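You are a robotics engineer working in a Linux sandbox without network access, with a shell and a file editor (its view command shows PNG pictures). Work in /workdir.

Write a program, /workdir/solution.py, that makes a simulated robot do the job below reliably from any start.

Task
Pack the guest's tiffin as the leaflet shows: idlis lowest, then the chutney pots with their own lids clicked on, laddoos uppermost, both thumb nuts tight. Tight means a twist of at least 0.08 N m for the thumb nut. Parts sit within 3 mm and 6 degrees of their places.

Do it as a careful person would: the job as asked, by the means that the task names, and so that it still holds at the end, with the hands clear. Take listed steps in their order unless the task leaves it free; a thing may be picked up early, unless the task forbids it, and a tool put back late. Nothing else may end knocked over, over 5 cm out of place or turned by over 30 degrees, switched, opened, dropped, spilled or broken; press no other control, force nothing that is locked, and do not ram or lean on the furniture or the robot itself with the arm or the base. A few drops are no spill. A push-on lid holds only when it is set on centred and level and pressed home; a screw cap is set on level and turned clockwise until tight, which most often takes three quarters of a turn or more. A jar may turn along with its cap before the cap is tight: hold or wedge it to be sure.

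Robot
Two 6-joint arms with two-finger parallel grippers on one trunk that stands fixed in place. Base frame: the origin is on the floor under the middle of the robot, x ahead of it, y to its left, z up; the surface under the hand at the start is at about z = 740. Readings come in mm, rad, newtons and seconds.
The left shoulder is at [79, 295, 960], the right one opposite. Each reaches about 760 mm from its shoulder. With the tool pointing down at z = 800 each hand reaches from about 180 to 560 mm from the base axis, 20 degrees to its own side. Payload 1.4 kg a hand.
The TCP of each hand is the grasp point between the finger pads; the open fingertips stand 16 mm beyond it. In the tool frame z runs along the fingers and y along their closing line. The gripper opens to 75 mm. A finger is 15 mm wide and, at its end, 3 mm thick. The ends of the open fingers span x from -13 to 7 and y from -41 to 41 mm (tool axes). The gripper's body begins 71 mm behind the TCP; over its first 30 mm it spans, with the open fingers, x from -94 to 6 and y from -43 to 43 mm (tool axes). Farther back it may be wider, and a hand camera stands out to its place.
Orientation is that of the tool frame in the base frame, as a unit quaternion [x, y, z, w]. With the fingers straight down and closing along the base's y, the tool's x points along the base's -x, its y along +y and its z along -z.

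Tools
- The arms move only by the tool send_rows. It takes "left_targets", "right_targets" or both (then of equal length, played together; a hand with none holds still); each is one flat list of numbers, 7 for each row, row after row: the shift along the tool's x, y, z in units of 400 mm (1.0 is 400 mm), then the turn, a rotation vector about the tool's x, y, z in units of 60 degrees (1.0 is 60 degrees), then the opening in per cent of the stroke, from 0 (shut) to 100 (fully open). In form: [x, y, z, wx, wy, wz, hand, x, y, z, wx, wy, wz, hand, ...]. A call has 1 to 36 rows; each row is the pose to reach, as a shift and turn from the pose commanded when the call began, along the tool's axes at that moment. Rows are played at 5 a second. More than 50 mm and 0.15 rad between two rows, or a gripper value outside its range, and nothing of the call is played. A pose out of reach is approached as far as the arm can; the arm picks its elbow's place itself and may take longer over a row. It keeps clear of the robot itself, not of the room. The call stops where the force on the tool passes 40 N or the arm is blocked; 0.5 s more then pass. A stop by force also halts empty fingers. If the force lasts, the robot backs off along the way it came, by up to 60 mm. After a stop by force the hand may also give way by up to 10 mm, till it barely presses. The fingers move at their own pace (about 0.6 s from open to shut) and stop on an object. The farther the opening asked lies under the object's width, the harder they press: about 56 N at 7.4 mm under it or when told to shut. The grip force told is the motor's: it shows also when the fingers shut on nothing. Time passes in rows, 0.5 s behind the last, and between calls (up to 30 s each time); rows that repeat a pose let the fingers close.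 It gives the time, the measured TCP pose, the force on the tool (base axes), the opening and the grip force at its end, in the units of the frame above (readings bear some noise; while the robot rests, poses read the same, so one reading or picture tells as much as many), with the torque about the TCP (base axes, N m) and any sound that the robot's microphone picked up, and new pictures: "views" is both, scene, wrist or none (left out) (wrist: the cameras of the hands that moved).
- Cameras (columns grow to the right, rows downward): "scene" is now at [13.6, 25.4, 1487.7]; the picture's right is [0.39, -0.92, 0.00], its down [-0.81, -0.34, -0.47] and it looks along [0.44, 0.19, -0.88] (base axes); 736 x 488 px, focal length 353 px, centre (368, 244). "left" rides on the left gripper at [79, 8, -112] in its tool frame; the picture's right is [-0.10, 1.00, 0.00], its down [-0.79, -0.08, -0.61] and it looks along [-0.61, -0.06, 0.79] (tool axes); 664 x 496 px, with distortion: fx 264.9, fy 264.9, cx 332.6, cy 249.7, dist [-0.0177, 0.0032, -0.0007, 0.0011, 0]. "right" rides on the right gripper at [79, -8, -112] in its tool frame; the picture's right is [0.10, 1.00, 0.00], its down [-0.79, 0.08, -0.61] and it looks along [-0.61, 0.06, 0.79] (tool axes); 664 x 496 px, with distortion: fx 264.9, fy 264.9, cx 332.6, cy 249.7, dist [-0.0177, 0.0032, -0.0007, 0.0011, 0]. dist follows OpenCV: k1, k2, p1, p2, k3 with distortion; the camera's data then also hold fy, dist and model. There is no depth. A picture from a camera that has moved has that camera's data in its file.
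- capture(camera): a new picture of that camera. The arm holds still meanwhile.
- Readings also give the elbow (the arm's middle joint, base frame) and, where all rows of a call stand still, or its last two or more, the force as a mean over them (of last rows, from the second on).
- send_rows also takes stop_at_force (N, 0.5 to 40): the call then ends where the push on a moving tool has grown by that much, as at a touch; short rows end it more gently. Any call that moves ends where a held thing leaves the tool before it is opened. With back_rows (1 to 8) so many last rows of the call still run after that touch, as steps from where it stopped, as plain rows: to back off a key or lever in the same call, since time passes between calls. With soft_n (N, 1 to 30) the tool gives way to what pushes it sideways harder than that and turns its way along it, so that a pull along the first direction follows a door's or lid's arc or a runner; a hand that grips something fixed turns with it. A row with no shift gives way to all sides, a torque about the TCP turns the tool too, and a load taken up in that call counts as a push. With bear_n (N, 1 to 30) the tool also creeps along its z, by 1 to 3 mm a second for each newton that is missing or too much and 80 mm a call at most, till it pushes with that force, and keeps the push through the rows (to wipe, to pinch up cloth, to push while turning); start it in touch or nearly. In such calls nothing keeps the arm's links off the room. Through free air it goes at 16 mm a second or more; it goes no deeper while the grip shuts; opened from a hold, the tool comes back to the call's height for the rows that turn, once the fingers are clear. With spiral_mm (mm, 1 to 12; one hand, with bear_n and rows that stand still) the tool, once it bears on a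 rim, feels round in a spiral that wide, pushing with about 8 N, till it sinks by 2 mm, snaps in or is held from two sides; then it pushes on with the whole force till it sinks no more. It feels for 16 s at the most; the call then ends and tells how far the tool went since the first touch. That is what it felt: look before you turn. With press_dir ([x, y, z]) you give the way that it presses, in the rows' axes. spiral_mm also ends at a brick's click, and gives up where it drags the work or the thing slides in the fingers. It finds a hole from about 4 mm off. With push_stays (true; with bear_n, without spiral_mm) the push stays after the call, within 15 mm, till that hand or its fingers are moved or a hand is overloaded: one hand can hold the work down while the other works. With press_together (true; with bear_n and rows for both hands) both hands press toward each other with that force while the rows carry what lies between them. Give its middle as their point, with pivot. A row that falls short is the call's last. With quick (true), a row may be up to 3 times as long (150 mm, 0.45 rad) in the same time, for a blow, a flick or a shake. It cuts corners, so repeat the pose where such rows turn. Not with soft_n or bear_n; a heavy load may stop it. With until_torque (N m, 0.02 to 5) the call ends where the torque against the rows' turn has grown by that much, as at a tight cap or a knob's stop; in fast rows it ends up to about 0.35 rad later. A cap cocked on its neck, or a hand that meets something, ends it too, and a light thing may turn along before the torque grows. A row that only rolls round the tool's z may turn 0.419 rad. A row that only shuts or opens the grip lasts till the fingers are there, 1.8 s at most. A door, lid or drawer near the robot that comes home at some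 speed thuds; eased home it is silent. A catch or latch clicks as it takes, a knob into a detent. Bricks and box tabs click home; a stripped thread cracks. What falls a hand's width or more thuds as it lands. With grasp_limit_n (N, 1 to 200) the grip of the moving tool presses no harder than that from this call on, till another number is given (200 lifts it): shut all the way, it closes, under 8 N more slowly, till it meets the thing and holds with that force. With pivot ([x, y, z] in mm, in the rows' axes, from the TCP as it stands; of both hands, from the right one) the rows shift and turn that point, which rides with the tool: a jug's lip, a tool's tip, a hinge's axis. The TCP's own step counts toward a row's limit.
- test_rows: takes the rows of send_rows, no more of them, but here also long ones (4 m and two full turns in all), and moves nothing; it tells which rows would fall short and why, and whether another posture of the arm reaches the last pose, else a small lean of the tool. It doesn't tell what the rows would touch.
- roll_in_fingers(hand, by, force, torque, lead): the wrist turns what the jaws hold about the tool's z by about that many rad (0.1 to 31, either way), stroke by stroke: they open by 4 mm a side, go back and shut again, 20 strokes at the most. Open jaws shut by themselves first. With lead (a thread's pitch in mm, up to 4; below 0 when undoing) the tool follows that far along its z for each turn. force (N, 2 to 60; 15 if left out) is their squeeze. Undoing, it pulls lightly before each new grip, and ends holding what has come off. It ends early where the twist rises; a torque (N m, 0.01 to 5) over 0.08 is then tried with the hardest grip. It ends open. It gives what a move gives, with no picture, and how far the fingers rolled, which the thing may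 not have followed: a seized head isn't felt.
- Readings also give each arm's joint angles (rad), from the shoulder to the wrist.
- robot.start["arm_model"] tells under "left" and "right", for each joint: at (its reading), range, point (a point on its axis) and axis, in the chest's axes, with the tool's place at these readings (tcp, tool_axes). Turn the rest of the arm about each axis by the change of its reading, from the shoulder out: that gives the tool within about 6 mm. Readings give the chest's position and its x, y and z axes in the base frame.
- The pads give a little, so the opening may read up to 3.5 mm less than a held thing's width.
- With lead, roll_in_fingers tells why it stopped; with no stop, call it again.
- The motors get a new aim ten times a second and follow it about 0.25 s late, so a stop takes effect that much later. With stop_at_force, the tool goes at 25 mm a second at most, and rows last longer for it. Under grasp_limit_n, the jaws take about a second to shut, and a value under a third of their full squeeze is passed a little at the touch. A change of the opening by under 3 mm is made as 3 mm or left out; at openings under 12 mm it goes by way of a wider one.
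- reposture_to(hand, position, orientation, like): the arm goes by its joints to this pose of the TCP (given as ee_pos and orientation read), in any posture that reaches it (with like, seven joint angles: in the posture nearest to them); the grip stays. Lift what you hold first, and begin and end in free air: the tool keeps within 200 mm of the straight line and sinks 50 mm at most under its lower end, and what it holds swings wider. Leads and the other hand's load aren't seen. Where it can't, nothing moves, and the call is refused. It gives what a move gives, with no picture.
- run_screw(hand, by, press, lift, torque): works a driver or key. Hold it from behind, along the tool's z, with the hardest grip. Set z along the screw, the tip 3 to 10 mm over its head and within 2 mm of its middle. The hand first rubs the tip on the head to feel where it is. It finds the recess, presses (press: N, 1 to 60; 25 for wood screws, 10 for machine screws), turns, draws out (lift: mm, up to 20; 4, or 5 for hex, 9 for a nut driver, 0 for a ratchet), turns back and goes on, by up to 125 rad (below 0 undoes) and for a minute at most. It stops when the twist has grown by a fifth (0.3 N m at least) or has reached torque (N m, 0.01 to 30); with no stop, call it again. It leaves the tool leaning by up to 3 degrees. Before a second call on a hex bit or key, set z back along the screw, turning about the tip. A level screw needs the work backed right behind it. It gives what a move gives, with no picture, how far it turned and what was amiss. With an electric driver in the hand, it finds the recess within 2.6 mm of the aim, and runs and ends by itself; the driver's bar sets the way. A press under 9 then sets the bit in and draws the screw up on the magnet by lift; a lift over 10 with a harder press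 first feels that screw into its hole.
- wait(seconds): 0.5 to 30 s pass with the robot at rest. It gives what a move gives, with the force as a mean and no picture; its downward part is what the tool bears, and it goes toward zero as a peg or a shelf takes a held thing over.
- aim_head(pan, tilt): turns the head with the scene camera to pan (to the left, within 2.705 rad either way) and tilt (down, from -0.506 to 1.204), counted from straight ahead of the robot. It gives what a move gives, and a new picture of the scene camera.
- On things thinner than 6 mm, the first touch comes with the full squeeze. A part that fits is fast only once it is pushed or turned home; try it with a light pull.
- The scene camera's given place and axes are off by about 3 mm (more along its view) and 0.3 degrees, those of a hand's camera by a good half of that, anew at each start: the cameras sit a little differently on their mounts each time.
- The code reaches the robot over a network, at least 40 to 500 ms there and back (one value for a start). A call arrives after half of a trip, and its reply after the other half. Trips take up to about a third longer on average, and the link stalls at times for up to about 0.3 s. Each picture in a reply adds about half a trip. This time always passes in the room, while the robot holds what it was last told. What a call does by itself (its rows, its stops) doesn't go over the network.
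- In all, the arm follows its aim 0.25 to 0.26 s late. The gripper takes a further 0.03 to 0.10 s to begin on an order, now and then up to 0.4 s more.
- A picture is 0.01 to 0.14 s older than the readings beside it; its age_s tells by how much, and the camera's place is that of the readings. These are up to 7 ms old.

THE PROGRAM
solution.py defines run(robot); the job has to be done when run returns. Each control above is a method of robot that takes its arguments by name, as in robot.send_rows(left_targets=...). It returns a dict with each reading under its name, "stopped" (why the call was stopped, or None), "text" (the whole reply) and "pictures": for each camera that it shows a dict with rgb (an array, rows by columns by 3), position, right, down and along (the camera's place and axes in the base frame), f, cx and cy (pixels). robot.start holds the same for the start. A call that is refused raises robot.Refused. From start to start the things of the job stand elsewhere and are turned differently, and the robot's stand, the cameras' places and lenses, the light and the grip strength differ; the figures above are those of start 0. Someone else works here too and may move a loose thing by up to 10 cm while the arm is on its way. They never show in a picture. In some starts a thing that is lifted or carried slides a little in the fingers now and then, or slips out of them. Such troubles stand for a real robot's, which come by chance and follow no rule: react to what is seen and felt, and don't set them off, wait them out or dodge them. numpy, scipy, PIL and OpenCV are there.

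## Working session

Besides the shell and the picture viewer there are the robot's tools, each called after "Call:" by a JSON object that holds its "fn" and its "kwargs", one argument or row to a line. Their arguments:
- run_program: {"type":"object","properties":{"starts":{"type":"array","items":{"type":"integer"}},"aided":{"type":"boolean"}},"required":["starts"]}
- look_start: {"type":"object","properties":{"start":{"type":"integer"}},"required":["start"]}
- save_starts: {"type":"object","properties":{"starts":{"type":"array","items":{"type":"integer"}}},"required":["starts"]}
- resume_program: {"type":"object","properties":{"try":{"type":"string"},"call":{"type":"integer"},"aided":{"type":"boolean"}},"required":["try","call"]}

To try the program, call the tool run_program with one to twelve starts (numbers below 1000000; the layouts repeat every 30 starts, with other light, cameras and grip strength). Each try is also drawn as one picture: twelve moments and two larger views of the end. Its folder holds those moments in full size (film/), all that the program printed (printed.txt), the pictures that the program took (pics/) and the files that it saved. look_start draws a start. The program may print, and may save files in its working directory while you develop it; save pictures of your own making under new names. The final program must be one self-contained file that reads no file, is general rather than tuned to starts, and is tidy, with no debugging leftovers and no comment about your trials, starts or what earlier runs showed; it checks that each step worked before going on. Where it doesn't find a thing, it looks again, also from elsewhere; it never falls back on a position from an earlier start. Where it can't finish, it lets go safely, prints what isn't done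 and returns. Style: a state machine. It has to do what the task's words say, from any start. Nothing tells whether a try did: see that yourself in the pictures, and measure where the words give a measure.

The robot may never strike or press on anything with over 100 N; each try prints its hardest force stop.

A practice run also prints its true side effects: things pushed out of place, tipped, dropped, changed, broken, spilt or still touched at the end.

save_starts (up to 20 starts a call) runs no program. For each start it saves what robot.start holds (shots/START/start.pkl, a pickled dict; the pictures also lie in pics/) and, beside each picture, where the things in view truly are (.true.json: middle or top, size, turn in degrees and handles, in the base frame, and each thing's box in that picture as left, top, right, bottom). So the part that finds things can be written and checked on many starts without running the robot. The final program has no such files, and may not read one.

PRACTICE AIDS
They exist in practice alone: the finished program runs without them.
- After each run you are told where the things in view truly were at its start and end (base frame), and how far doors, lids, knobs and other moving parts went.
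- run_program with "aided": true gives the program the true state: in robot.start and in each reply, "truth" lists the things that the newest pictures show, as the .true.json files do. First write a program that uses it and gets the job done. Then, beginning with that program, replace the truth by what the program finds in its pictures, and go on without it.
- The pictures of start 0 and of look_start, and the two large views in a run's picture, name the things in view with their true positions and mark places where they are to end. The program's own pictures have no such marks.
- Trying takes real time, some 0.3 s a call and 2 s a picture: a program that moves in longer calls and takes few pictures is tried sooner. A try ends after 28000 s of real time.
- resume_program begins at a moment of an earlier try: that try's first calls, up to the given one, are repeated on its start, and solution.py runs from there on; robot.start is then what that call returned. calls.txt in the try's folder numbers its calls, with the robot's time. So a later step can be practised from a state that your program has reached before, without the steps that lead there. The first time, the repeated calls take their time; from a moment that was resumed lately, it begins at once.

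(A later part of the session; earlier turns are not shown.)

```bash
cd /workdir && cat src/06_world.py
```

```text
# ------------------------------------------------------------------ the table and what is on it

LYING = spread(0.1, 10, 15, 0.2)
WANDER = spread(0.09, 0.09, 0.35, 0.35)
SLIDING = spread(5, 5, 3, 3) * [1, 1, 1, 1, 0.3, 1]
TRUSTED, SURE, AT_ODDS = 0.55, 0.75, 30.0


class Thing(Body):
    def __init__(self, belief, kind):
        super().__init__(belief, None, np.eye(4), LYING)
        self.kind = kind
        self.doubted = False    # it was not seen where it should have been
        self.pinch = None       # where it is held, tool axes
        self.failed_grasps = []

    @property
    def held(self):
        return self.parent is not None and not isinstance(self.parent, Thing)

    @property
    def loose(self):
        return self.parent is None

    def jolt(self, share=1.0):
        """Allows for this thing's having been bumped, or having slid in the fingers."""
        if self.held:
            self.loosen(share * (SLIDING if self.kind.skin is None else SLIDING * [0.3, 0.5, 0, 1, 1, 1]), self.pinch)
        elif self.loose:
            self.belief.loosen(self, share * spread(0, 5, 8, 0))
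        else:
            guided = self.parent.kind is not TIN
            self.belief.loosen(self, share * (spread(0, 0.3, 0.3, 0) if guided else spread(0, 0, 3, 0)))
            self.parent.jolt(share if guided else 0.5 * share)

    def put_on(self, base):
        """Takes it that this thing was let go on another, or on the table, and may have settled."""
        placed = self.pose()
        if base is None:
            return self.reset(None, pose(rot_z(yaw_of(placed)), [*placed[:2, 3], TABLE_Z]), spread(0.1, 3, 3, 0.2))
        self.pass_to(base, spread(2, 1.5, 1.5, 1.5) if self.kind.skin is None else spread(0.5, 0, 2.0, 1.0))
        if self.kind.skin is not None:
            self.local = pose(np.eye(3), self.local[:3, 3])
        elif abs(yaw_of(self.local)) > 90 * DEG:
            self.local = self.local @ pose(rot_z(np.pi), np.zeros(3))

    def seat(self, place, guided):
        """Takes it that this thing rests level at the height of its place, and right on it if it is guided."""
        if guided:
            self.reset(self.parent, place, spread(0.15, 0.4, 0.4, 0.4))
        else:
            self.reset(self.parent, pose(np.eye(3), [*self.local[:2, 3], place[2, 3]]), spread(0.2, 0, 1.0, 0.4))

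    def hides(self, eye, points):
        """Which of these points (base frame) this thing covers for an eye above them."""
        back = inverse(self.pose())
        points, rays = carry(back, points), carry(back, eye) - carry(back, points)
        rays /= norm(rays)[:, None]
        z, climb = points[:, 2], rays[:, 2]
        hidden = np.zeros(len(points), bool)
        for x, bore, radius, low, high, rounding in self.kind.drums:
            start, flat = points[:, :2] - [x, 0], rays[:, :2]
            a, b = np.sum(flat * flat, axis=1) + 1e-9, np.sum(start * flat, axis=1)
            room = b * b - a * (np.sum(start * start, axis=1) - (radius + 0.7 - 0.15 * rounding) ** 2)
            near, far = ((-b + sign * np.sqrt(np.maximum(room, 0))) / a for sign in (-1, 1))
            entry = np.where((norm(start) < bore) & (z > low), far, np.maximum(near, 4))
            hidden |= (room > 0) & (far > 4) & (z + entry * climb < high - 0.2 * rounding) & (z + far * climb > low)
        return hidden


def opened(mask, size):
    """What remains of a region of the plan when all that is narrower than `size` is taken away."""
    return cv2.morphologyEx(mask.astype(np.uint8), cv2.MORPH_OPEN, square(size)) > 0


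def distance_to(mask):
    """The distance from a region of the plan, negative within it."""
    outside, inside = (cv2.distanceTransform(m.astype(np.uint8), cv2.DIST_L2, 5) for m in (~mask, mask))
    return np.clip(CELL * (outside - inside), -200, 200)


def hull_of(xy):
    mask = np.zeros(PLAN.shape[:2], np.uint8)
    if len(xy):
        cv2.fillConvexPoly(mask, cv2.convexHull(np.round(cells(xy)).astype(np.int32)), 1)
    return mask > 0


class Room:
    """The fixed things on and around the table, as the head sees them.

    Large pale things (walls, leaflets) count as tall and may lean away; others count as low.
    """

    def __init__(self):
        self.bare, self.green, self.pale = np.zeros((3, *PLAN.shape[:2]), bool)
        self.tall, self.low, self.tray = np.full((3, *PLAN.shape[:2]), 200, np.float32)
        self.front, self.eye = PLAN[0, 0, 0], None

    def take_in(self, picture, lens):
        colours, shown = plan_view(picture, lens, TABLE_Z + 5)
        self.bare |= shown & (likeness(colours, "table") > 0.5) & (colours.mean(axis=2) > 40)
        self.green |= shown & (likeness(colours, "tray") > 0.5)
        self.pale |= shown & (colours[..., 2] > 1.07 * colours[..., 0]) & (colours.mean(axis=2) > 60)
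        self.eye = lens[:3, 3]

    def work_out(self, things):
        """Makes the maps of distances, leaving out what the known things hide."""
        for thing in things:
            for solid in [solid for solid in thing.kind.drums if solid[2] > ROD_RADIUS]:
                points = carry(thing.pose(), skin_of([solid], 8.0))
                shadow = self.eye + (points - self.eye) * (self.eye[2] - TABLE_Z) / (self.eye[2] - points[:, 2:])
                self.bare |= hull_of(np.vstack([points, shadow])[:, :2])
        _, labels, stats, _ = cv2.connectedComponentsWithStats(opened(self.green, 8).astype(np.uint8))
        tray = hull_of(PLAN[(labels > 0) & (stats[labels, cv2.CC_STAT_AREA] * CELL ** 2 > 8000)])
        solid = ~opened(self.bare, 22) & (distance_to(tray) > 12)
        share = (~solid).mean(axis=1)
        first = np.argmax(share > 0.6 * share.max())
        solid[:first + 8] = opened(solid, 60)[first + 8]
        solid = opened(solid, 20)
        tall = opened(solid & ~opened(~self.pale, 70), 110)
        self.front = PLAN[first, 0, 0]
        self.tall, self.low, self.tray = distance_to(tall), distance_to(solid), distance_to(tray)

    def gaps(self, points):
        """How far points are from the robot's stand, from the fixed things and from the tray's rim."""
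        x, y, z = points.T
        height, at = z - TABLE_Z, cells(points[:, :2])
        return np.minimum.reduce([np.maximum(x - 150, z - 925), x - 90,
                                  sample(self.tall, cells(np.c_[x - 0.6 * height, y])) + 8,
                                  np.maximum(sample(self.low, at) + 0.3 * height, height - 110),
                                  np.maximum(np.abs(sample(self.tray, at) + 4) - 4, height - 10)])

    def free(self, points):
        """How far within the bare table these places lie."""
        at = cells(points[..., :2])
        return np.minimum.reduce([points[..., 0] - self.front, sample(self.low, at), sample(self.tray, at)])


def adrift(camera):
    """Whether too little is known of a camera's axes to look for each thing by itself."""
    return norm(camera.doubt()[:3]) > 1.2 * DEG


class World:
    """All that is known of the things, and the means to learn more from a picture."""

    def __init__(self):
        self.belief = Belief()
        self.things = []
        self.missing = [Thing(self.belief, kind) for kind in KINDS for _ in range(kind.count)]
        self.room = Room()

    def of_kind(self, kind):
        return [thing for thing in self.things if thing.kind is kind]

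    def lose(self, thing):
        self.things.remove(thing)
        self.missing.append(thing)
        thing.reset(None, thing.pose(), LYING)

    def measure(self, camera, body, sighting):
        placed, J = body.seen_from(camera)
        return sighting.root @ J, sighting.pull - sighting.root @ twist_between(sighting.placed, placed)

    def take_in(self, camera, pairs):
        """Updates the belief with pairs of a body and its sighting."""
        def measure():
            slopes, misfits = zip(*(self.measure(camera, *pair) for pair in pairs))
            return np.vstack(slopes), np.concatenate(misfits)
        if pairs:
            self.belief.update(measure)

    def in_plain_view(self, camera, kind, placed, things):
        """A test for points (camera axes) of a part at this pose: that none of these things covers them."""
        lens = camera.pose()
        way = placed[:3, 3] - lens[:3, 3]
        between = [other for other in things if norm(np.cross(other.pose()[:3, 3] - lens[:3, 3], way)) / norm(way)
                   < other.kind.radius + kind.radius + other.kind.height + kind.height]

        def visible(points):
            points = carry(lens, points)
            return ~np.any([np.zeros(len(points), bool)] + [other.hides(lens[:3, 3], points) for other in between], axis=0)
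        return visible

    def uncovered(self, camera, thing):
        others = [other for other in self.things if other is not thing or thing.kind.skin is None]
        return self.in_plain_view(camera, thing.kind, thing.pose(), others)

    def slack(self, camera, thing):
        """A thing's pose in a camera's axes, and generously how far it may be off."""
        placed, J = thing.seen_from(camera)
        root = in_axes(inverse(camera.pose())) * spread(0.3, 0.5, 1.0, 1.0)
        return placed, 2 * J @ self.belief.P @ J.T + root @ root.T

    def orient(self, picture, camera):
        """Finds how a camera that is not yet calibrated looks at the known things."""
        contours = []
        for thing in self.things:
            placed = thing.seen_from(camera)[0]
            if 60 < placed[2, 3] and norm(placed[:3, 3]) < 520:
                points, _, normals, seen = in_view(picture, thing.kind, placed, None)
                some = slice(None, None, 1 + len(points) // 24)
                if seen > 0.5:
                    contours.append((thing.kind.colour, carry(placed, points[some]), normals[some]))
        if contours:
            J = in_axes(camera.pose()).T @ camera.slopes()
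            return seek(picture, contours, np.zeros(3), 1.5 * J @ self.belief.P @ J.T, 700)
        return np.zeros(6)

    def tin_around(self, point):
        for tin in self.of_kind(TIN):
            x, y, z = carry(inverse(tin.pose()), point)
            if np.hypot(x, y) < TIN_RADIUS and 0 < z < TIN_TOP:
                return tin

    def recognise(self, picture, thing, placed, slack, visible, least):
        kind = thing.kind.in_shade if self.tin_around(thing.pose()[:3, 3]) else thing.kind
        sighting = fit(picture, kind, placed, slack, visible)
        if sighting and sighting.support > least and sighting.seen > 0.25 and (sighting.fill > 0.25 or not thing.loose):
            return sighting

    def follow(self, picture, camera):
        """Refines all things that a picture shows; gives the sightings that agree with each other."""
        lost_bearings = adrift(camera)
        turned_by = nudged(np.eye(4), self.orient(picture, camera)) if lost_bearings else np.eye(4)
        found, shares = {}, {}
        for thing in self.things:
            placed, slack = self.slack(camera, thing)
            if lost_bearings:
                placed, slack = turned_by @ placed, np.diag(spread(1.5, 1.5, 5, 5) ** 2)
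            visible = None if lost_bearings else self.uncovered(camera, thing)
            shares[thing] = in_view(picture, thing.kind, placed, visible)[3] if placed[2, 3] > 40 else 0.0
            if shares[thing] > 0.2 and (sighting := self.recognise(picture, thing, placed, slack, visible, TRUSTED)):
                found[thing] = sighting
        while found:
            surprises = self.belief.surprises([self.measure(camera, *pair) for pair in found.items()])
            if max(surprises) < AT_ODDS:
                break
            del found[list(found)[np.argmax(surprises)]]
        if lost_bearings and len(found) < max(3, sum(share > 0.7 for share in shares.values()) / 2):
            return {}
        self.take_in(camera, list(found.items()))
        for thing in sorted(shares, key=lambda thing: -shares[thing] * thing.kind.radius):
            if thing not in found and shares[thing] > 0.35 and (sighting := self.trace(picture, camera, thing)):
                found[thing] = sighting
            if thing in found or shares[thing] > 0.7:
                thing.doubted = thing not in found
        return found

    def trace(self, picture, camera, thing):
        """Looks for a thing a little way off its place."""
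        calm = self.belief.P.copy()
        thing.jolt()
        sighting = self.recognise(picture, thing, *self.slack(camera, thing), self.uncovered(camera, thing), SURE)
        if sighting and sighting.seen > 0.35 and self.belief.surprises([self.measure(camera, thing, sighting)])[0] < AT_ODDS:
            self.take_in(camera, [(thing, sighting)])
            return sighting
        self.belief.P = calm

    def discover(self, picture, camera, wanted, least=SURE):
        """Looks all over a picture for things that are missing or are not where they were."""
        lens, wanted, found = camera.pose(), list(wanted), {}
        root = in_axes(inverse(lens)) * spread(0.4, 8, 5, 3)

        def lying_at(placed):
            return [thing for thing in self.things if not thing.held and footprint(thing.kind, thing.pose(), placed[:2, 3], 5)]

        others = [thing for thing in self.things if thing not in wanted]
        sightings = []
        for kind in [kind for kind in KINDS if any(thing.kind is kind for thing in wanted)]:
            for placed in candidates(picture, lens, kind):
                if not set(lying_at(placed)) & set(others) and lies_free(picture, kind, inverse(lens) @ placed) > 0.4:
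                    sightings.append(fit(picture, kind, inverse(lens) @ placed, root @ root.T,
                                         self.in_plain_view(camera, kind, placed, others)))
        for sighting in sorted(filter(None, sightings), key=lambda s: -merit(picture, s)):
            placed = lens @ sighting.placed
            placed = pose(rot_z(yaw_of(placed)), [*placed[:2, 3], sighting.kind.floor])
            ofkind = [thing for thing in wanted if thing.kind is sighting.kind]
            if merit(picture, sighting) < least or not ofkind or not set(lying_at(placed)) <= set(wanted):
                continue
            thing = min(ofkind, key=lambda t: 150.0 if t in self.missing else norm(t.pose()[:3, 3] - placed[:3, 3]))
            for other in lying_at(placed):
                self.lose(other)
            if thing in self.missing:
                self.missing.remove(thing)
                self.things.append(thing)
            wanted.remove(thing)
            thing.reset(None, placed, LYING)
            thing.doubted, found[thing] = False, sighting
            self.take_in(camera, [(thing, sighting)])
        return found

    def unaccounted(self):
        bases = [thing.parent for thing in self.things]
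        return self.missing + [thing for thing in self.things if thing.doubted and thing.loose and thing not in bases]


class Hand:
    """The estimate of where one gripper and its camera truly are."""

    def __init__(self, world, start, side):
        self.world, self.side = world, side
        self.chain = Chain(start, side)
        self.linkage = Linkage(world.belief, self.chain)
        self.tool = Body(world.belief, self.linkage, np.eye(4), WANDER)
        mount = inverse(self.chain.tool) @ Picture(start["pictures"][side], np.ones(3)).given
        self.camera = Body(world.belief, self.tool, mount, spread(0.2, 0.2, 1.6, 1.6))
        self.width, self.whites = STROKE, []

    @property
    def calibrated(self):
        return not adrift(self.camera)

    def read(self, reply):
        reading = pose(Rotation.from_quat(reply[self.side + "_orientation"]).as_matrix(), reply[self.side + "_ee_pos"])
        moved = twist_between(self.linkage.reading, reading)
        way = norm(moved[3:]) + 200 * norm(moved[:3])
        self.width = reply[self.side + "_width"]
        if way > 0.6:
            self.linkage.read(np.array(reply[self.side + "_joint angles"])[Chain.MOVING], reading)
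            kept = 0.93 * np.exp(-way / 200)
            self.tool.local = blend(np.eye(4), self.tool.local, kept)
            self.world.belief.fade(self.tool, kept, WANDER)

    def picture(self, reply):
        """The hand camera's picture; its first pictures, from high above, tell the table's colour."""
        if len(self.whites) < 5:
            self.whites.append(Picture(reply["pictures"][self.side]).white)
        picture = Picture(reply["pictures"][self.side], np.median(self.whites, axis=0))
        picture.hide_hand(inverse(self.camera.local), self.width)
        return picture

    def find_fingers(self, picture):
        """Learns how the camera sits from the outline of the fully open fingers."""
        sighting = fit(picture, FINGERS, inverse(self.camera.local), np.diag(spread(0.2, 0.2, 2, 2) ** 2))
        if sighting and sighting.support > 0.7:
            self.world.take_in(self.camera, [(self.tool, sighting)])


class Head:
    def __init__(self, world):
        self.world = world
        self.neck = Body(world.belief, None, np.eye(4), np.zeros(6))
        self.camera = Body(world.belief, self.neck, np.eye(4), spread(0.3, 0.3, 2.5, 4.0))

    def picture(self, reply):
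        picture = Picture(reply["pictures"]["scene"])
        self.neck.reset(None, picture.given, spread(0.05, 0.05, 0.5, 0.5))
        return picture
```

```bash
cd /workdir && cat src/07_planning.py
```

```text
# ------------------------------------------------------------------ planning

LEEWAY = 0.05           # rad that joints keep from their limits
PITCHES = np.array([0, 8, 16, 24, 32, 39, 45, 51]) * DEG
HOVER = 45.0            # way of the fingers from the first look to the grasp
ELBOW_ROOM = 30.0       # that the frame keeps from other things
SNUG = 6                # by which the fingers open around a thing inside a tin
NUT_PLAY = 9            # by which the fingers open between two strokes
WRIST_OFFSET = 44.0     # of the roll axis from the fingertips
# The robot keeps the corners of the gripper's body and the camera ahead of its stand or above it.
CORNERS = np.array([[x, y, -62, 1] for x in (-94, 6) for y in (-43, 43)] + [[98, 0, -120, 1], [98, 0, -94, 1]], float)
KEEP_AHEAD, KEEP_ABOVE = 164.0, 945.0


@dataclass
class Grip:
    """How a kind of part is taken."""
    height: float       # of the pinch above the part's foot
    depth: float        # of the fingertips below the pinch
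    width: float        # of the part between the fingers
    gap: float          # how much wider the fingers come
    force: float
    give: float = 0.0   # how far it may be set down out of level and still settle
    weight: float = 0.2


GRIPS = {FRAME: Grip(ROD_TOP - 28, 12, 6, 24, 200, weight=3.3), TIN: Grip(TIN_TOP - 12, 12, 3, 20, 200, weight=0.8),
         LID: Grip(KNOB_TOP - 8, 7, 2 * KNOB_RADIUS, 18, 50), HANDLE: Grip(GRIP_Z, 9, 2 * GRIP_RADIUS, 18, 50),
         IDLI: Grip(10.5, 4.5, 40, 12, 1.5, 17 * DEG), LADDOO: Grip(16, 4.5, 32, 12, 1.5, 9 * DEG),
         NUT: Grip(8, 5, 23, 14, 18), **{pot: Grip(21, 6, 36, 14, 14) for pot in POTS},
         **{cap: Grip(6.5, 4.5, 40, 14, 14) for cap in CAPS}}


# Where a fingertip can bear on a part to draw it along.
DRAG_POINTS = {LID: arc(0, LID_TOP, 40, spacing=10)[:, :3], HANDLE: np.array([[x, 0, STRIP_TOP] for x in (-52, 52)]),
               **{cap: arc(0, cap.height, 6)[:, :3] for cap in CAPS}}


def pinch_point(pitch, depth):
    """The point between the fingers that lies so far above their lowest corner."""
    middle = FINGER_X - 7.0 + 2.5 * pitch
    return np.array([middle, 0, FINGER_END - (depth - (FINGER_X - middle) * np.sin(pitch)) / np.cos(pitch)])


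def grasps(kind):
    """Tool poses in a part's axes, by family; those of a family differ only by the part's symmetry."""
    grip = GRIPS[kind]
    if kind is TIN:
        holds = [((TIN_RADIUS - 2) * heading(a), a + side * 90 * DEG)
                 for a in np.arange(60, 121, 10) * DEG for side in (1, -1)]
    elif kind is FRAME:
        holds = [(ROD_X * heading(0), side * a) for a in np.arange(70, 111, 20) * DEG for side in (1, -1)]
    else:
        holds = [(np.zeros(3), yaw) for yaw in (np.arange(0, 180, 15) * DEG if kind is LID else [0.0])]
    families = []
    for (point, yaw), pitch in itertools.product(holds, PITCHES):
        R = tool_axes(yaw, pitch)
        families.append(symmetries(kind) @ pose(R, point + grip.height * UP - R @ pinch_point(pitch, grip.depth)))
    return np.array(families)


def symmetries(kind):
    return np.array([pose(rot_z(a), np.zeros(3)) for a in np.arange(0, 360, 180 if kind.skin is None else 10) * DEG])


def pinch_of(kind, grasp):
    """The point of a part (its own axes) at which a grasp pinches it."""
    return carry(grasp, pinch_point(pitch_of(grasp), GRIPS[kind].depth))


def pitch_of(tool):
    return np.arccos(np.clip(-tool[..., 2, 2], -1, 1))


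def backed_off(tool, way):
    return shifted(tool, -way * tool[:3, 2])


class Clutter:
    """All that a hand has to stay clear of."""

    FAR = 25.0

    def __init__(self, world, without=()):
        self.room = world.room
        drums = []
        for thing in world.things:
            if thing not in without and not thing.held:
                for x, bore, radius, low, high, rounding in thing.kind.drums:
                    foot = carry(thing.pose(), [x, 0, 0])
                    drums.append([*foot[:2], bore, radius, foot[2] + low, foot[2] + high, rounding])
        self.drums = np.array(drums).reshape(-1, 7)

    def gap(self, points, table=TABLE_Z):
        """The least distance from these points to anything."""
        least = min(self.FAR, points[:, 2].min() - table, self.room.gaps(points).min())
        points = points[points[:, 2] < self.drums[:, 5].max(initial=0) + self.FAR]
        if not len(points):
            return least
        low, high = points.min(axis=0) - self.FAR, points.max(axis=0) + self.FAR
        reach = self.drums[:, 3:4]
        near = np.all((self.drums[:, :2] + reach > low[:2]) & (self.drums[:, :2] - reach < high[:2]), axis=1)
        for x, y, bore, radius, foot, top, rounding in self.drums[near & (self.drums[:, 5] > low[2])]:
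            px, py, pz = points[points[:, 2] < top + least].T
            if len(px):
                r = np.hypot(px - x, py - y)
                side = np.maximum(r - radius, bore - r) + rounding
                up = np.maximum(pz - top, foot - pz) + rounding
                outside = np.hypot(np.maximum(side, 0), np.maximum(up, 0))
                least = min(least, (outside + np.minimum(np.maximum(side, up), 0)).min() - rounding)
        return least

    def gap_along(self, poses, points, table=TABLE_Z, enough=-np.inf):
        least = self.FAR
        for T in poses:
            least = min(least, self.gap(carry(T, points), table))
            if least < enough:
                break
        return least


def straight(start, end, spacing):
    twist = twist_between(start, end)
    count = int(max(norm(twist[3:]), 100 * norm(twist[:3])) / spacing) + 1
    return np.array([nudged(start, twist * k / count) for k in range(count + 1)])


def strain(hand, poses):
    """The cost of working near the arm's limits at these poses; endless beyond them."""
    leeway = hand.chain.leeway(hand.chain.solve(poses) - hand.linkage.errors[:6]).min(axis=0)
    x, _, z, _ = np.moveaxis(poses @ CORNERS.T, -2, 0)
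    room = np.minimum(np.maximum(x - KEEP_AHEAD, z - KEEP_ABOVE), 4 * (z - TABLE_Z - 7)).min(axis=(0, -1))
    cost = 3 * np.clip(1 - leeway / 0.25, 0, 1) ** 2 + 15 * np.clip(1 - room / 32, 0, 1) ** 2
    return np.where((leeway > LEEWAY) & (room > 0), cost, np.inf)


def crowding(gap):
    """The cost of passing something at this distance."""
    return np.inf if gap < -1.5 else 12 * np.exp(-gap / 2.5)


def cheapest(costs, extra):
    """The least of costs[i] + extra(i) with its index; extra is dear to work out and never negative."""
    best = (np.inf, None)
    for i in np.argsort(costs):
        if costs[i] >= best[0] - 0.2:
            break
        best = min(best, (costs[i] + extra(i), i), key=lambda pair: pair[0])
    return best


def hover_over(tools, loose):
    """Where the fingers start their way in: along themselves, but straight down into the tiffin."""
    hovers = tools.copy()
    hovers[..., :3, 3] += 10 * UP - HOVER * (tools[..., :3, 2] if loose else -UP)
    return hovers


def best_pick(hand, clutter, thing, tools):
    """Of these tool poses, the best to come in to and to lift a thing from: cost and index."""
    grip, hovers = GRIPS[thing.kind], hover_over(tools, thing.loose)
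    points, costs = hand_points(grip.width + (grip.gap if thing.loose else SNUG)), strain(hand, np.array([tools, hovers]))
    for other, failed in thing.failed_grasps:
        if other is hand:
            costs += 6 * (np.abs(tools[:, :3] - failed[:3]) / [0.3, 0.3, 0.3, 15] < 1).all(axis=(1, 2))
    return cheapest(costs, lambda i: crowding(clutter.gap_along(straight(tools[i], hovers[i], 20), points, TABLE_Z - 8, -1.5)))


def best_place(hand, clutter, kind, tools, rise, extra=0.0):
    """Of these tool poses, the best to come straight down to from `rise` above: cost and index."""
    tops = tools.copy()
    tops[:, 2, 3] += rise
    points = hand_points(GRIPS[kind].width + 5)
    return cheapest(strain(hand, np.array([tools, tops])) + extra,
                    lambda i: crowding(clutter.gap(carry(tools[i], points), TABLE_Z - 8)))


def rise_over(clutter, place):
    """How far over its place a part must be to be clear of all around it."""
    near = norm(clutter.drums[:, :2] - place[:2, 3]) - clutter.drums[:, 3] < 100
    return max(clutter.drums[near, 5].max(initial=TABLE_Z) + 14 - place[2, 3], 30.0)


def leanings(kind):
    """Turns about the closing line by which a part may be set down out of level."""
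    give = GRIPS[kind].give
    return np.unique(np.clip(np.array([0, 8.5, 17, -8.5, -17]) * DEG, -give, give))


def leaned(tools, lean, pinch):
    """Tool poses turned about the closing line through a point (tool axes)."""
    R = rot([0, -lean, 0])
    return tools @ pose(R, pinch - R @ pinch)


def plan_place(hand, clutter, kind, place, in_hand):
    """Cost and the part's pose for setting it down at `place` as it sits in the hand."""
    level = place @ symmetries(kind) @ inverse(in_hand)
    pinch = carry(in_hand, GRIPS[kind].height * UP)
    tools = np.concatenate([leaned(level, lean, pinch) for lean in leanings(kind)])
    extra = np.repeat(np.abs(leanings(kind)) / (5 * DEG), len(level))
    cost, index = best_place(hand, clutter, kind, tools, rise_over(clutter, place), extra)
    return cost, None if index is None else tools[index] @ in_hand


def plan_transfer(hand, world, thing, place):
    """Cost and grasp (tool pose in the thing's axes) for bringing a thing to a place."""
    kind, before, after = thing.kind, Clutter(world), Clutter(world, without=[thing])
    families, chosen = grasps(kind), {}

    def both_ends_cost(i):
        cost, index = best_pick(hand, before, thing, thing.pose() @ families[i])
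        if index is None:
            return np.inf
        chosen[i] = families[i][index]
        return cost + plan_place(hand, after, kind, place, inverse(chosen[i]))[0]

    cost, best = cheapest(pitch_of(families[:, 0]) / (20 * DEG), both_ends_cost)
    return cost, chosen.get(best) if np.isfinite(cost) else None


def lifted(hand, T, height):
    """T raised to a height, and drawn toward the shoulder as far as the arm's reach demands."""
    inward = np.r_[hand.chain.base[:2] - T[:2, 3], 0]
    poses = np.array([shifted(T, max(height - T[2, 3], 0) * UP + share * inward) for share in np.arange(0, 0.6, 0.02)])
    reached = np.isfinite(strain(hand, poses[None]))
    return poses[np.argmax(reached)] if reached.any() else None


def swing(hand, start, end, spacing=12.0):
    """The tool's way between two poses when all joints turn evenly."""
    first, last = hand.chain.solve(np.array([start, end]))
    count = int(max(norm(end[:3, 3] - start[:3, 3]), 150 * np.abs(last - first).max()) / spacing) + 1
    return np.array([start] + [hand.chain.forward(first + (last - first) * k / count) for k in range(1, count)] + [end])


def plan_route(hand, clutter, start, goal, points):
    """Legs from start to goal, as low as they are clear; None if there is no way."""
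    ends = min(clutter.gap(carry(T, points)) for T in (start, goal))
    best, best_gap = None, min(ends, 3.0) - 2.0
    for height in (0, 830, 870, 910, 950, 985, 1020, 1060):
        stops = [start, lifted(hand, start, height), lifted(hand, goal, height), goal]
        if any(stop is None for stop in stops) or np.isnan(hand.chain.solve(np.array(stops))).any():
            continue
        legs = [straight(*stops[:2], 12.0), swing(hand, *stops[1:3]), straight(*stops[2:], 12.0)]
        gap = min(clutter.gap_along(legs[1], points, enough=best_gap) - 8,
                  *(clutter.gap_along(leg[1:-1], points) + max(0, 10 - ends) for leg in legs[::2]))
        if gap > best_gap:
            best, best_gap = legs, gap
        if gap >= 9:
            break
    return best


def plan_view_of(hand, clutter, point):
    """A pose from which the hand's camera looks steeply down on a point."""
    poses, costs = [], []
    for yaw, pitch, way in itertools.product(np.arange(0, 360, 20) * DEG, PITCHES[:4], (170, 210, 250, 290, 330)):
        R, slant = tool_axes(yaw, pitch), pitch + 12 * DEG
        eye = point + way * (np.cos(slant) * UP - np.sin(slant) * heading(yaw))
        poses.append(pose(R, eye - R @ hand.camera.local[:3, 3]))
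        costs.append(pitch / (10 * DEG) + way / 80 + norm(twist_between(hand.pose(), poses[-1])[:3]))
    points = hand_points(round(hand.width))
    cost, index = cheapest(costs + strain(hand, np.array([poses])),
                           lambda i: crowding(clutter.gap(carry(poses[i], points)) - 10))
    return poses[index] if np.isfinite(cost) else None


def astride(yaw, pitch):
    """The tool's pose for turning a nut whose foot is at the origin."""
    R, grip = tool_axes(yaw, pitch), GRIPS[NUT]
    return pose(R, grip.height * UP - R @ pinch_point(pitch, grip.depth))


def plan_stroke(hand, clutter, seat):
    """The longest clockwise row of such poses by which a hand can turn a nut down to its seat."""
    points, strokes = hand_points(GRIPS[NUT].width + NUT_PLAY), [[]]
    for pitch in PITCHES[:4]:
        tools = [astride(yaw, pitch) for yaw in np.arange(360, 0, -10) * DEG]
        placed = np.array([[shifted(tool, seat + height * UP) for tool in tools] for height in (0, 25)])
        clear = [cost < 2.5 and clutter.gap(carry(tool, points)) > 2.5 for tool, cost in zip(placed[0], strain(hand, placed))]
        strokes += [[tool for tool, _ in run] for free, run in itertools.groupby(zip(2 * tools, 2 * clear), lambda pair: pair[1]) if free]
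    return max(strokes, key=len)


def table_spots(xs, ys, yaws):
    return np.array([pose(rot_z(yaw), [x, y, TABLE_Z]) for x in xs for y in ys for yaw in yaws])


def spot_gaps(world, thing, spots):
    """For each spot, how far a thing set down there lies within the bare table, and from each other thing."""
    rim = thing.kind.bulk[thing.kind.bulk[:, 2] == 0]
    points = rim @ spots[:, :3, :3].transpose(0, 2, 1) + spots[:, None, :3, 3]
    gaps = {}
    for other in world.things:
        if other is not thing and not other.held:
            gaps[other] = np.min([norm(spots[:, :2, 3] + x * spots[:, :2, 0] - carry(other.pose(), [at, 0, 0])[:2]) - radius - reach
                                  for x, _, radius, *_ in thing.kind.drums for at, _, reach, *_ in other.kind.drums], axis=0)
    return world.room.free(points).min(axis=1), gaps


def remoteness(hands, spots):
    """The cost of working at these spots with all of these hands."""
    way = np.max([norm(spots[:, :2, 3] - hand.chain.base[:2]) for hand in hands], axis=0)
    return np.maximum(way - 400, 0) / 12 + np.maximum(310 - spots[:, 0, 3], 0) / 8


def plan_drag(hand, world, thing):
    """Cost, tool pose (in the thing's axes) and new spot for drawing a flat thing toward the middle."""
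    placed, clutter, best = thing.pose(), Clutter(world, [thing]), (np.inf, None, None)
    toward = np.r_[400, hand.chain.base[1] / 2] - placed[:2, 3]
    spots = np.array([shifted(placed, way * heading(np.arctan2(*toward[::-1]) + turn * DEG))
                      for way in (70, 40) for turn in (0, 25, -25, 50, -50)])
    free, gaps = spot_gaps(world, thing, spots)
    for spot in spots[np.min([free, *gaps.values()], axis=0) > 8][:1]:
        shift = spot[:3, 3] - placed[:3, 3]
        touches = carry(placed, DRAG_POINTS.get(thing.kind, np.zeros((0, 3))))
        for touch in touches[np.argsort(-touches @ shift)[:1]]:
            rolls = np.array([rot_z(roll * DEG) for roll in (0, 45, -45, 90, -90)])
            tools = np.array([pose(R, touch + 3 * np.sin(pitch) * UP - R @ SHUT_TIP) for yaw in np.arange(0, 360, 15) * DEG
                              for pitch in PITCHES[2:] for R in tool_axes(yaw, pitch) @ rolls])
            ways = np.array([[shifted(tool, by) for tool in tools] for by in (0 * UP, 35 * UP, shift)])
            cost, index = cheapest(strain(hand, ways) + pitch_of(tools) / (20 * DEG), lambda i: crowding(min(
                clutter.gap_along(ways[:, i], hand_points(0), TABLE_Z - 4), Clutter(world).gap(carry(tools[i], hand_points(0)), 0) + 6)))
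            if np.isfinite(cost):
                best = cost, inverse(placed) @ tools[index], spot
    return best


def plan_backdrop(hand, world, over):
    """A pose near `over` at which the hand's camera has the load against the bare table."""
    tools = np.array([shifted(over, way * heading(a * DEG)) for way in (110, 150) for a in range(0, 360, 20)])
    ends = tools @ hand.load.local @ np.array([[x, 0, 0, 1] for x in (-ROD_X, 0, ROD_X)]).T
    eyes = (tools @ hand.camera.local)[:, :, 3:]
    clutter = Clutter(world)

    def covered(i):
        rays = (ends[i] - eyes[i])[:3].T
        behind = [ends[i, :3].T + rays * share * (TABLE_Z + 15 - ends[i, 2, :, None]) / rays[:, 2:] for share in (0.3, 0.6, 1.0)]
        return 0.3 * (clutter.FAR - clutter.gap(np.vstack(behind), 0)) + crowding(clutter.gap(carry(tools[i], hand.points())) - 8)

    cost, index = cheapest(strain(hand, tools[None]), covered)
    return tools[index] if np.isfinite(cost) else None


def plan_stand(world, hands, frame):
    """Where the frame is to stand so that both hands reach all of it, and the things in the way there."""
    spots = np.concatenate([[frame.pose()], table_spots(range(270, 460, 10), range(-120, 180, 10), np.arange(0, 180, 15) * DEG)])
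    free, gaps = spot_gaps(world, frame, spots)
    cost = remoteness(hands, spots) + 1e3 * (free < 6)
    for x in (ROD_X + WRIST_OFFSET, -ROD_X - WRIST_OFFSET):
        cost += 3 * np.min([remoteness([hand], spots @ pose(np.eye(3), [x, 0, 0])) for hand in hands], axis=0)
    cost[1:] += 2
    for other, gap in gaps.items():
        fixed = other.kind.floor > TABLE_Z or other.kind is TIN
        cost += np.where(gap < ELBOW_ROOM, 1e3 if fixed else 5.0, 3 * np.clip((65 - gap) / (65 - ELBOW_ROOM), 0, 1) ** 2)
    best = np.argmin(cost)
    return spots[best], [other for other, gap in gaps.items() if gap[best] < ELBOW_ROOM]


def plan_aside(world, hands, thing, stand):
    """Free spots, best first, where these hands can take a thing up again with the fingers straight down."""
    spots = table_spots(range(250, 560, 15), range(-420, 430, 15), np.arange(0, 180, 45 if thing.kind.skin is None else 180) * DEG)
    free, gaps = spot_gaps(world, thing, spots)
    gap = np.min([*gaps.values(), norm(spots[:, :2, 3] - stand[:2, 3]) - FRAME.radius - thing.kind.radius - 25], axis=0)
    cost = remoteness(hands, spots) + 1e3 * (free < 10) + 1e3 * (gap < 20) + np.maximum(55 - gap, 0) / 6
    return [spots[i] for i in np.argsort(cost)[:40:8] if cost[i] < 1e3]
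```

```bash
cd /workdir && cat src/08_arm.py src/09_skills.py
```

```text
# ------------------------------------------------------------------ moving

class Setback(Exception):
    """A step did not go as planned."""


class Arm(Hand):
    """Moves one hand to true poses, and keeps the estimate up to date while it does."""

    MOST_ROWS = 36
    STIFFNESS = np.array([80, 80, 80, 10, 10, 10]) * 1e3    # of the joints, N mm per rad

    def __init__(self, robot, world, side):
        super().__init__(world, robot.start, side)
        self.robot, self.reply = robot, robot.start
        self.command = self.chain.tool
        self.opening = STROKE
        self.load = None
        self.parked = False

    def pose(self):
        return self.tool.pose()

    def take(self, reply):
        self.reply = reply
        self.read(reply)
        if reply["stopped"] or "out of reach" in reply["text"]:
            self.command = self.linkage.reading
        return reply

    def play(self, commands, opening=None, **options):
        """Sends commanded poses as rows, up to the first stop."""
        self.parked = False
        self.opening = self.opening if opening is None else float(np.clip(opening, 0, STROKE))
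        path = [self.command]
        for command in commands:
            twist = twist_between(path[-1], command)
            count = int(max(norm(twist[3:]) / 45, norm(twist[:3]) / 0.14)) + 1
            path += [blend(path[-1], command, (k + 1) / count) for k in range(count)]
        for first in range(1, len(path), self.MOST_ROWS):
            rows, origin = [], inverse(self.command)
            for self.command in path[first:first + self.MOST_ROWS]:
                step = origin @ self.command
                rows += [*step[:3, 3] / 400, *rotvec(step[:3, :3]) / (60 * DEG), 100 * self.opening / STROKE]
            reply = self.take(self.robot.send_rows(**{self.side + "_targets": [float(v) for v in rows]}, **options))
            if reply["stopped"]:
                break
        return self.reply

    def reading_for(self, true):
        return self.linkage.reading_for(true @ inverse(self.tool.local))

    def travel(self, legs, stride=28.0, lead=0.0, **options):
        """Follows legs of true poses, easing in and out of each; `lead` keeps that share of the present lag."""
        ahead = twist_between(self.burdened(self.linkage.reading), self.command)
        commands = []
        for leg in legs:
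            steps = np.array([twist_between(a, b) for a, b in itertools.pairwise(leg)])
            way = np.r_[0, np.cumsum(np.maximum(norm(steps[:, 3:]), 300 * norm(steps[:, :3])))]
            if way[-1] < 0.5:
                continue
            count = int(way[-1] / stride + 2.5)
            speeds = np.minimum(np.minimum(np.arange(count), np.arange(count)[::-1]) + 1, 3)
            for station in np.interp(np.cumsum(speeds) / speeds.sum() * way[-1], way, np.arange(len(leg))):
                index = min(int(station), len(leg) - 2)
                true = nudged(leg[index], steps[index] * (station - index))
                commands.append(nudged(self.burdened(self.reading_for(true)), lead * ahead))
        return self.play(commands + commands[-1:], **options) if commands else self.reply

    def slide(self, goal, stride=6.0, **options):
        """Goes straight and slowly to a pose nearby."""
        return self.travel([straight(self.pose(), goal, 10.0)], stride, lead=0.7, **options)

    def miss(self, goal, marks):
        """How far points on the tool lie from where they would at the goal, sideways counting most."""
        return norm((carry(self.pose(), marks) - carry(goal, marks)) * [1, 1, 0.5]).max()

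    def settle(self, goal, marks, tolerance=0.5, tries=5):
        """Works off the lag of the soft joints."""
        for _ in range(tries):
            if self.miss(goal, marks) < tolerance:
                break
            twist = 0.7 * twist_between(self.pose(), goal)
            twist *= min(1.0, 6.0 / max(norm(twist[3:]), 100 * norm(twist[:3])))
            self.play([nudged(self.command, twist * share) for share in (0.5, 1.0, 1.0)])
        return self.miss(goal, marks)

    def points(self):
        """Points all over the hand and what it holds."""
        points = hand_points(round(max(self.width, self.opening)))
        return points if self.load is None else np.vstack([points, carry(self.load.local, self.load.kind.bulk)])

    def go(self, goal):
        """Goes to a pose by a way that is clear of everything."""
        legs = plan_route(self, Clutter(self.world), self.pose(), goal, self.points())
        if legs is None:
            raise Setback("no clear way for the %s hand" % self.side)
        if self.travel(legs)["stopped"]:
            raise Setback("the %s hand was stopped: %s" % (self.side, self.reply["stopped"]))

    def set_fingers(self, opening, force=200, rows=2):
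        return self.play([self.command] * rows, opening, grasp_limit_n=force)

    def bearing(self, start, force, point):
        """The command that makes the soft joints bear down on a point of the tool where `start` holds them."""
        q = self.chain.solve(start)
        if np.isnan(q).any():
            return start
        _, points, axes = self.chain.frames(q)
        moments = np.sum(np.cross(carry(start, point) - points, -force * UP) * axes, axis=1)
        return self.chain.forward(q + moments / self.STIFFNESS)

    def burdened(self, command, share=1.0):
        """The same for holding up the load."""
        if self.load is None:
            return command
        return self.bearing(command, -share * GRIPS[self.load.kind].weight, self.load.local[:3, 3])

    def look(self, least=SURE):
        """Takes a picture and learns from it; gives the things that it shows."""
        picture = self.picture(self.play([self.command], views="wrist"))
        found = self.world.follow(picture, self.camera)
        if self.calibrated:
            found.update(self.world.discover(picture, self.camera, self.world.unaccounted(), least))
        return found

    def inspect(self, thing):
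        """Looks down on a thing from close above; tells whether it was seen."""
        view = plan_view_of(self, Clutter(self.world), carry(thing.pose(), thing.kind.height * UP))
        if view is not None:
            self.go(view)
        return thing in self.look()

    def rise(self):
        """Goes straight up until the hand and its load are clear of all around them."""
        clutter, points = Clutter(self.world), self.points()
        ways = np.array([shifted(self.pose(), height * UP) for height in range(20, 220, 20)])
        ways = ways[np.cumprod(np.isfinite(strain(self, ways[None]))) > 0]
        if len(ways):
            self.slide(next((T for T in ways[1:] if clutter.gap(carry(T, points)) > 15), ways[-1]), 10)

    def lower_and_open(self):
        """Lets the load go on whatever is under it."""
        self.slide(shifted(self.pose(), (TABLE_Z - self.load.pose()[2, 3]) * UP), stop_at_force=8)
        self.load = None
        self.set_fingers(self.width + 10, rows=3)
        self.rise()

    def park(self):
        """Goes high up, out of the other arm's way and the head's view."""
        if not self.parked:
            self.go(pose(tool_axes(0, 80 * DEG), self.chain.base * [1, 1, 0] + [330, 0, 1270]))
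            self.parked = True


# ------------------------------------------------------------------ handling

FINGERTIPS = np.array([[0, 20, 10.0], [0, -20, 10.0]])
# Height of the underside of a part's holes above its foot.
HOLES_AT = {TIN: EAR_TOP - 3, LID: LID_TOP - 3, HANDLE: 0.0}
TIGHT = 0.15    # N m


def marks_of(kind):
    """Two points of a part that tell how well it lies."""
    x = ROD_X if kind.skin is None else 0.0
    return np.array([[x, 0, HOLES_AT.get(kind, 0.0)], [-x, 0, HOLES_AT.get(kind, 0.0)]])


class Worker(Arm):
    """What one hand can do with the parts.  Goals are functions, as every picture moves them a little."""

    def sight(self, thing):
        """Makes sure that a thing is still where the hand is heading."""
        before = thing.pose()
        if thing not in self.look() and thing.loose:
            raise Setback("the %s is not to be seen" % thing.kind.name)
        moved = twist_between(before, thing.pose())
        if norm(moved[3:]) > 10 or (thing.kind.skin is None and norm(moved[:3]) > 10 * DEG):
            raise Setback("the %s has moved" % thing.kind.name)

    def grips(self, kind):
        width = GRIPS[kind].width
        return max(0.5 * width, width - 9, 1.8) < self.width < width + 6

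    def load_marks(self):
        return carry(self.load.local, marks_of(self.load.kind))

    def pick(self, thing, grasp):
        kind, grip = thing.kind, GRIPS[thing.kind]

        def goal(back):
            return backed_off(thing.pose() @ grasp, back)

        self.set_fingers(grip.width + (grip.gap if thing.loose else SNUG), rows=1)
        self.go(hover_over(thing.pose() @ grasp, thing.loose))
        self.sight(thing)
        near = kind.height - grip.height + grip.depth + 4
        above = goal(near) if thing.loose else shifted(goal(0), near * UP)
        self.slide(above, 10)
        self.sight(thing)
        self.settle(goal(near) if thing.loose else above, FINGERTIPS, 2.0)
        self.slide(goal(0))
        if self.settle(goal(0), FINGERTIPS, 0.9) > 3:
            raise Setback("the fingers do not get down to the %s" % kind.name)
        self.set_fingers(0, grip.force, 3)
        if not self.grips(kind):
            raise Setback("the fingers missed the %s" % kind.name)
        in_hand = inverse(self.pose()) @ thing.pose()
        thing.pinch = carry(in_hand, pinch_of(kind, grasp)) * [1, 0, 1]
        self.load = thing
        thing.reset(self.tool, shifted(in_hand, thing.pinch - carry(in_hand, pinch_of(kind, grasp))), np.zeros(6))
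        thing.loosen(spread(2.5, 4.0, 1.0, 1.2) if kind.skin is None else spread(0.8, 0, 0.8, 1.0), thing.pinch)
        self.play([self.burdened(self.command, share) for share in (0.5, 1.0)])
        self.slide(shifted(self.pose(), 14 * UP))
        self.watch()

    def watch(self, sliding=1.0):
        """Measures how the load sits in the fingers; tells whether it was seen."""
        thing = self.load
        if not self.grips(thing.kind):
            raise Setback("the %s has slipped out" % thing.kind.name)
        thing.jolt(0.2 * sliding)
        for frame in self.world.of_kind(FRAME):
            frame.jolt(0.04)
        return thing in self.look()

    def bring_over(self, target):
        """Carries the load over the pose target(); gives the tool's pose for each height above that."""
        thing, clutter = self.load, Clutter(self.world)
        placed = plan_place(self, clutter, thing.kind, target(), thing.local)[1]
        if placed is None:
            raise Setback("the %s cannot be put in as it is held" % thing.kind.name)
        variant, planned = inverse(target()) @ placed, target()

        def goal(height):
            return shifted(target() @ variant @ inverse(thing.local), height * UP)

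        self.go(goal(rise_over(clutter, planned)))
        self.watch(2.0)
        if norm(target()[:3, 3] - planned[:3, 3]) > 10:
            return self.bring_over(target)
        return goal

    def line_up(self, goal, height, tolerance):
        """Brings the load exactly over its place."""
        self.slide(goal(height + 1), 10)
        for _ in range(3):
            self.watch(0.4)
            if self.miss(goal(height), self.load_marks()) < 1.3 * tolerance:
                return
            self.settle(goal(height), self.load_marks(), tolerance, 3)

    def height_over(self, target):
        """How far the highest mark of the load still is above its place."""
        marks = marks_of(self.load.kind)
        return (carry(self.load.pose(), marks) - carry(target(), marks))[:, 2].max()

    def let_go(self, base, wider):
        """Opens the fingers and rises clear."""
        self.play([self.burdened(self.command, share) for share in (-0.5, -1.0)])
        thing, self.load = self.load, None
        grip = GRIPS[thing.kind]
        self.set_fingers(max(self.width, grip.width) + wider, rows=3)
        thing.put_on(base)
        self.slide(shifted(self.pose(), (thing.kind.height - grip.height + grip.depth + 12) * UP))

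    def set_down(self, base, target):
        """Puts the load on the table or into a tin."""
        goal = self.bring_over(target)
        for height in (12.0,) if base is None else (base.kind.height + 2, 6.0):
            self.line_up(goal, height, 0.8 if base else 2.5)
        self.slide(goal(0))
        self.settle(goal(-0.3), self.load_marks(), 0.8 if base else 2.0, 3)
        self.let_go(base, 5 if base else 12)

    def thread(self, frame, target):
        """Lowers the load with its holes over the rods."""
        thing = self.load
        goal = self.bring_over(target)
        entry = carry(frame.pose(), ROD_TOP * UP)[2] - carry(target(), marks_of(thing.kind))[:, 2].mean()
        within = entry - 12
        for attempt in range(6):
            if attempt and thing.doubted:
                self.measure_aside(goal(entry + 25))
            self.line_up(goal, entry + 4, 0.5)
            self.slide(goal(within), 2.5)
            self.watch()
            if self.height_over(target) < entry - 5:
                break
        else:
            raise Setback("the %s does not go onto the rods" % thing.kind.name)
        for height in np.linspace(within, 4, 2 + int(within / 60))[1:] if within > 10 else []:
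            self.slide(goal(height), 8)
            self.watch()
        self.slide(goal(-2), 3)
        self.watch()
        self.let_go(frame, 10)

    def measure_aside(self, over):
        """Holds the load over the bare table for a moment, where steel shows well."""
        self.slide(over, 10)
        aside = plan_backdrop(self, self.world, over)
        if aside is not None:
            self.go(aside)
            self.watch(3.0)
            self.go(over)

    def snap_on(self, pot, target):
        """Sets a lid on its pot and presses it home."""
        goal = self.bring_over(target)
        for height in (30, 10):
            self.line_up(goal, height, 0.6)
        self.slide(goal(-1), 2)
        self.settle(goal(0), self.load_marks(), 0.8, 2)
        self.set_fingers(0, 28)
        start, foot = self.command, self.load_marks()[0]
        for low, high in itertools.pairwise((0, 13, 18, 23, 28, 33)):
            reply = self.play([self.bearing(start, force, foot) for force in [*np.linspace(low, high, 7)[1:], high]])
            if "snap" in reply["text"] or reply["stopped"]:
                break
        if not reply["stopped"]:
            self.play([self.bearing(start, force, foot) for force in np.linspace(high, 0, 7)])
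        if "snap" not in reply["text"]:
            self.slide(goal(35))
            raise Setback("the %s does not click on" % self.load.kind.name)
        self.let_go(pot, 5)

    def start_nut(self, frame, target):
        """Sets a nut on the end of its rod, where it sinks to the first turn of the thread."""
        goal = self.bring_over(target)
        for _ in range(4):
            self.line_up(goal, NUT_SINKS + 4, 0.5)
            self.slide(goal(-2), 2)
            for radius in (0, 2, 3.5):
                if radius:
                    self.play([shifted(self.command, radius * heading(a * DEG) - UP) for a in range(0, 361, 30)]
                              + [shifted(self.command, -UP)])
                self.watch()
                if self.height_over(target) < NUT_SINKS / 2:
                    self.settle(goal(-0.5), self.load_marks(), 0.8, 2)
                    return self.let_go(frame, NUT_PLAY)
        raise Setback("the nut does not go onto its rod")

    def screw(self, nut, seat, stroke):
        """Turns a nut, stroke by stroke, until the twist rises at its seat (a height on the frame)."""
        def poses():
            return [shifted(tool, nut.pose()[:3, 3]) for tool in stroke]

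        opening, advance = GRIPS[NUT].width + NUT_PLAY, LEAD * (len(stroke) - 1) / 36
        self.set_fingers(opening, rows=1)
        self.go(shifted(poses()[0], 45 * UP))
        self.look()
        self.slide(shifted(poses()[0], 14 * UP), 10)
        self.settle(shifted(poses()[0], 14 * UP), FINGERTIPS, 1.5, 3)
        self.slide(poses()[0])
        for _ in range(int((nut.local[2, 3] - seat + 3) / advance) + 2):
            self.look()
            self.settle(poses()[0], FINGERTIPS, 1.2, 2)
            self.set_fingers(0, GRIPS[NUT].force)
            if not self.grips(NUT):
                raise Setback("the fingers missed the nut")
            start = yaw_of(self.pose())
            stopped = self.travel([poses()], 40, until_torque=TIGHT)["stopped"]
            turned = wrap(start - yaw_of(self.pose()) - 2.8) + 2.8
            self.set_fingers(opening)
            nut.local = shifted(nut.local, -LEAD * turned / (2 * np.pi) * UP)
            nut.belief.loosen(nut, spread(0, 0, 0, 0.1))
            nut.parent.jolt(0.3)
            if stopped and nut.local[2, 3] < seat + 2:
                return self.slide(shifted(self.pose(), 35 * UP))
            reached = min(int(turned / (10 * DEG) + 0.5), len(stroke) - 1)
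            self.travel([[self.pose(), *poses()[reached::-1]]], 40)
        raise Setback("the nut does not get tight")

    def drag(self, thing, tool, shift):
        """Draws a flat thing over the table with the shut fingertips."""
        def goal(height):
            return shifted(thing.pose() @ tool, height * UP)

        self.set_fingers(0, 10)
        self.go(goal(35))
        self.sight(thing)
        self.slide(goal(5))
        self.settle(goal(5), [SHUT_TIP], 1.5)
        self.slide(goal(0), 2)
        lag, start = twist_between(self.reading_for(goal(0)), self.command), goal(0)
        shares = np.r_[0, 0, 0, np.linspace(0, 1, 20), 1, 1]
        forces = np.r_[2, 4, np.full(22, 6), 0]
        self.play([self.bearing(nudged(self.reading_for(shifted(start, share * shift)), lag), force, SHUT_TIP)
                   for share, force in zip(shares, forces)])
        thing.local = shifted(thing.local, shift)
        thing.jolt(2.0)
        self.slide(shifted(self.pose(), 40 * UP))
        self.look()
```

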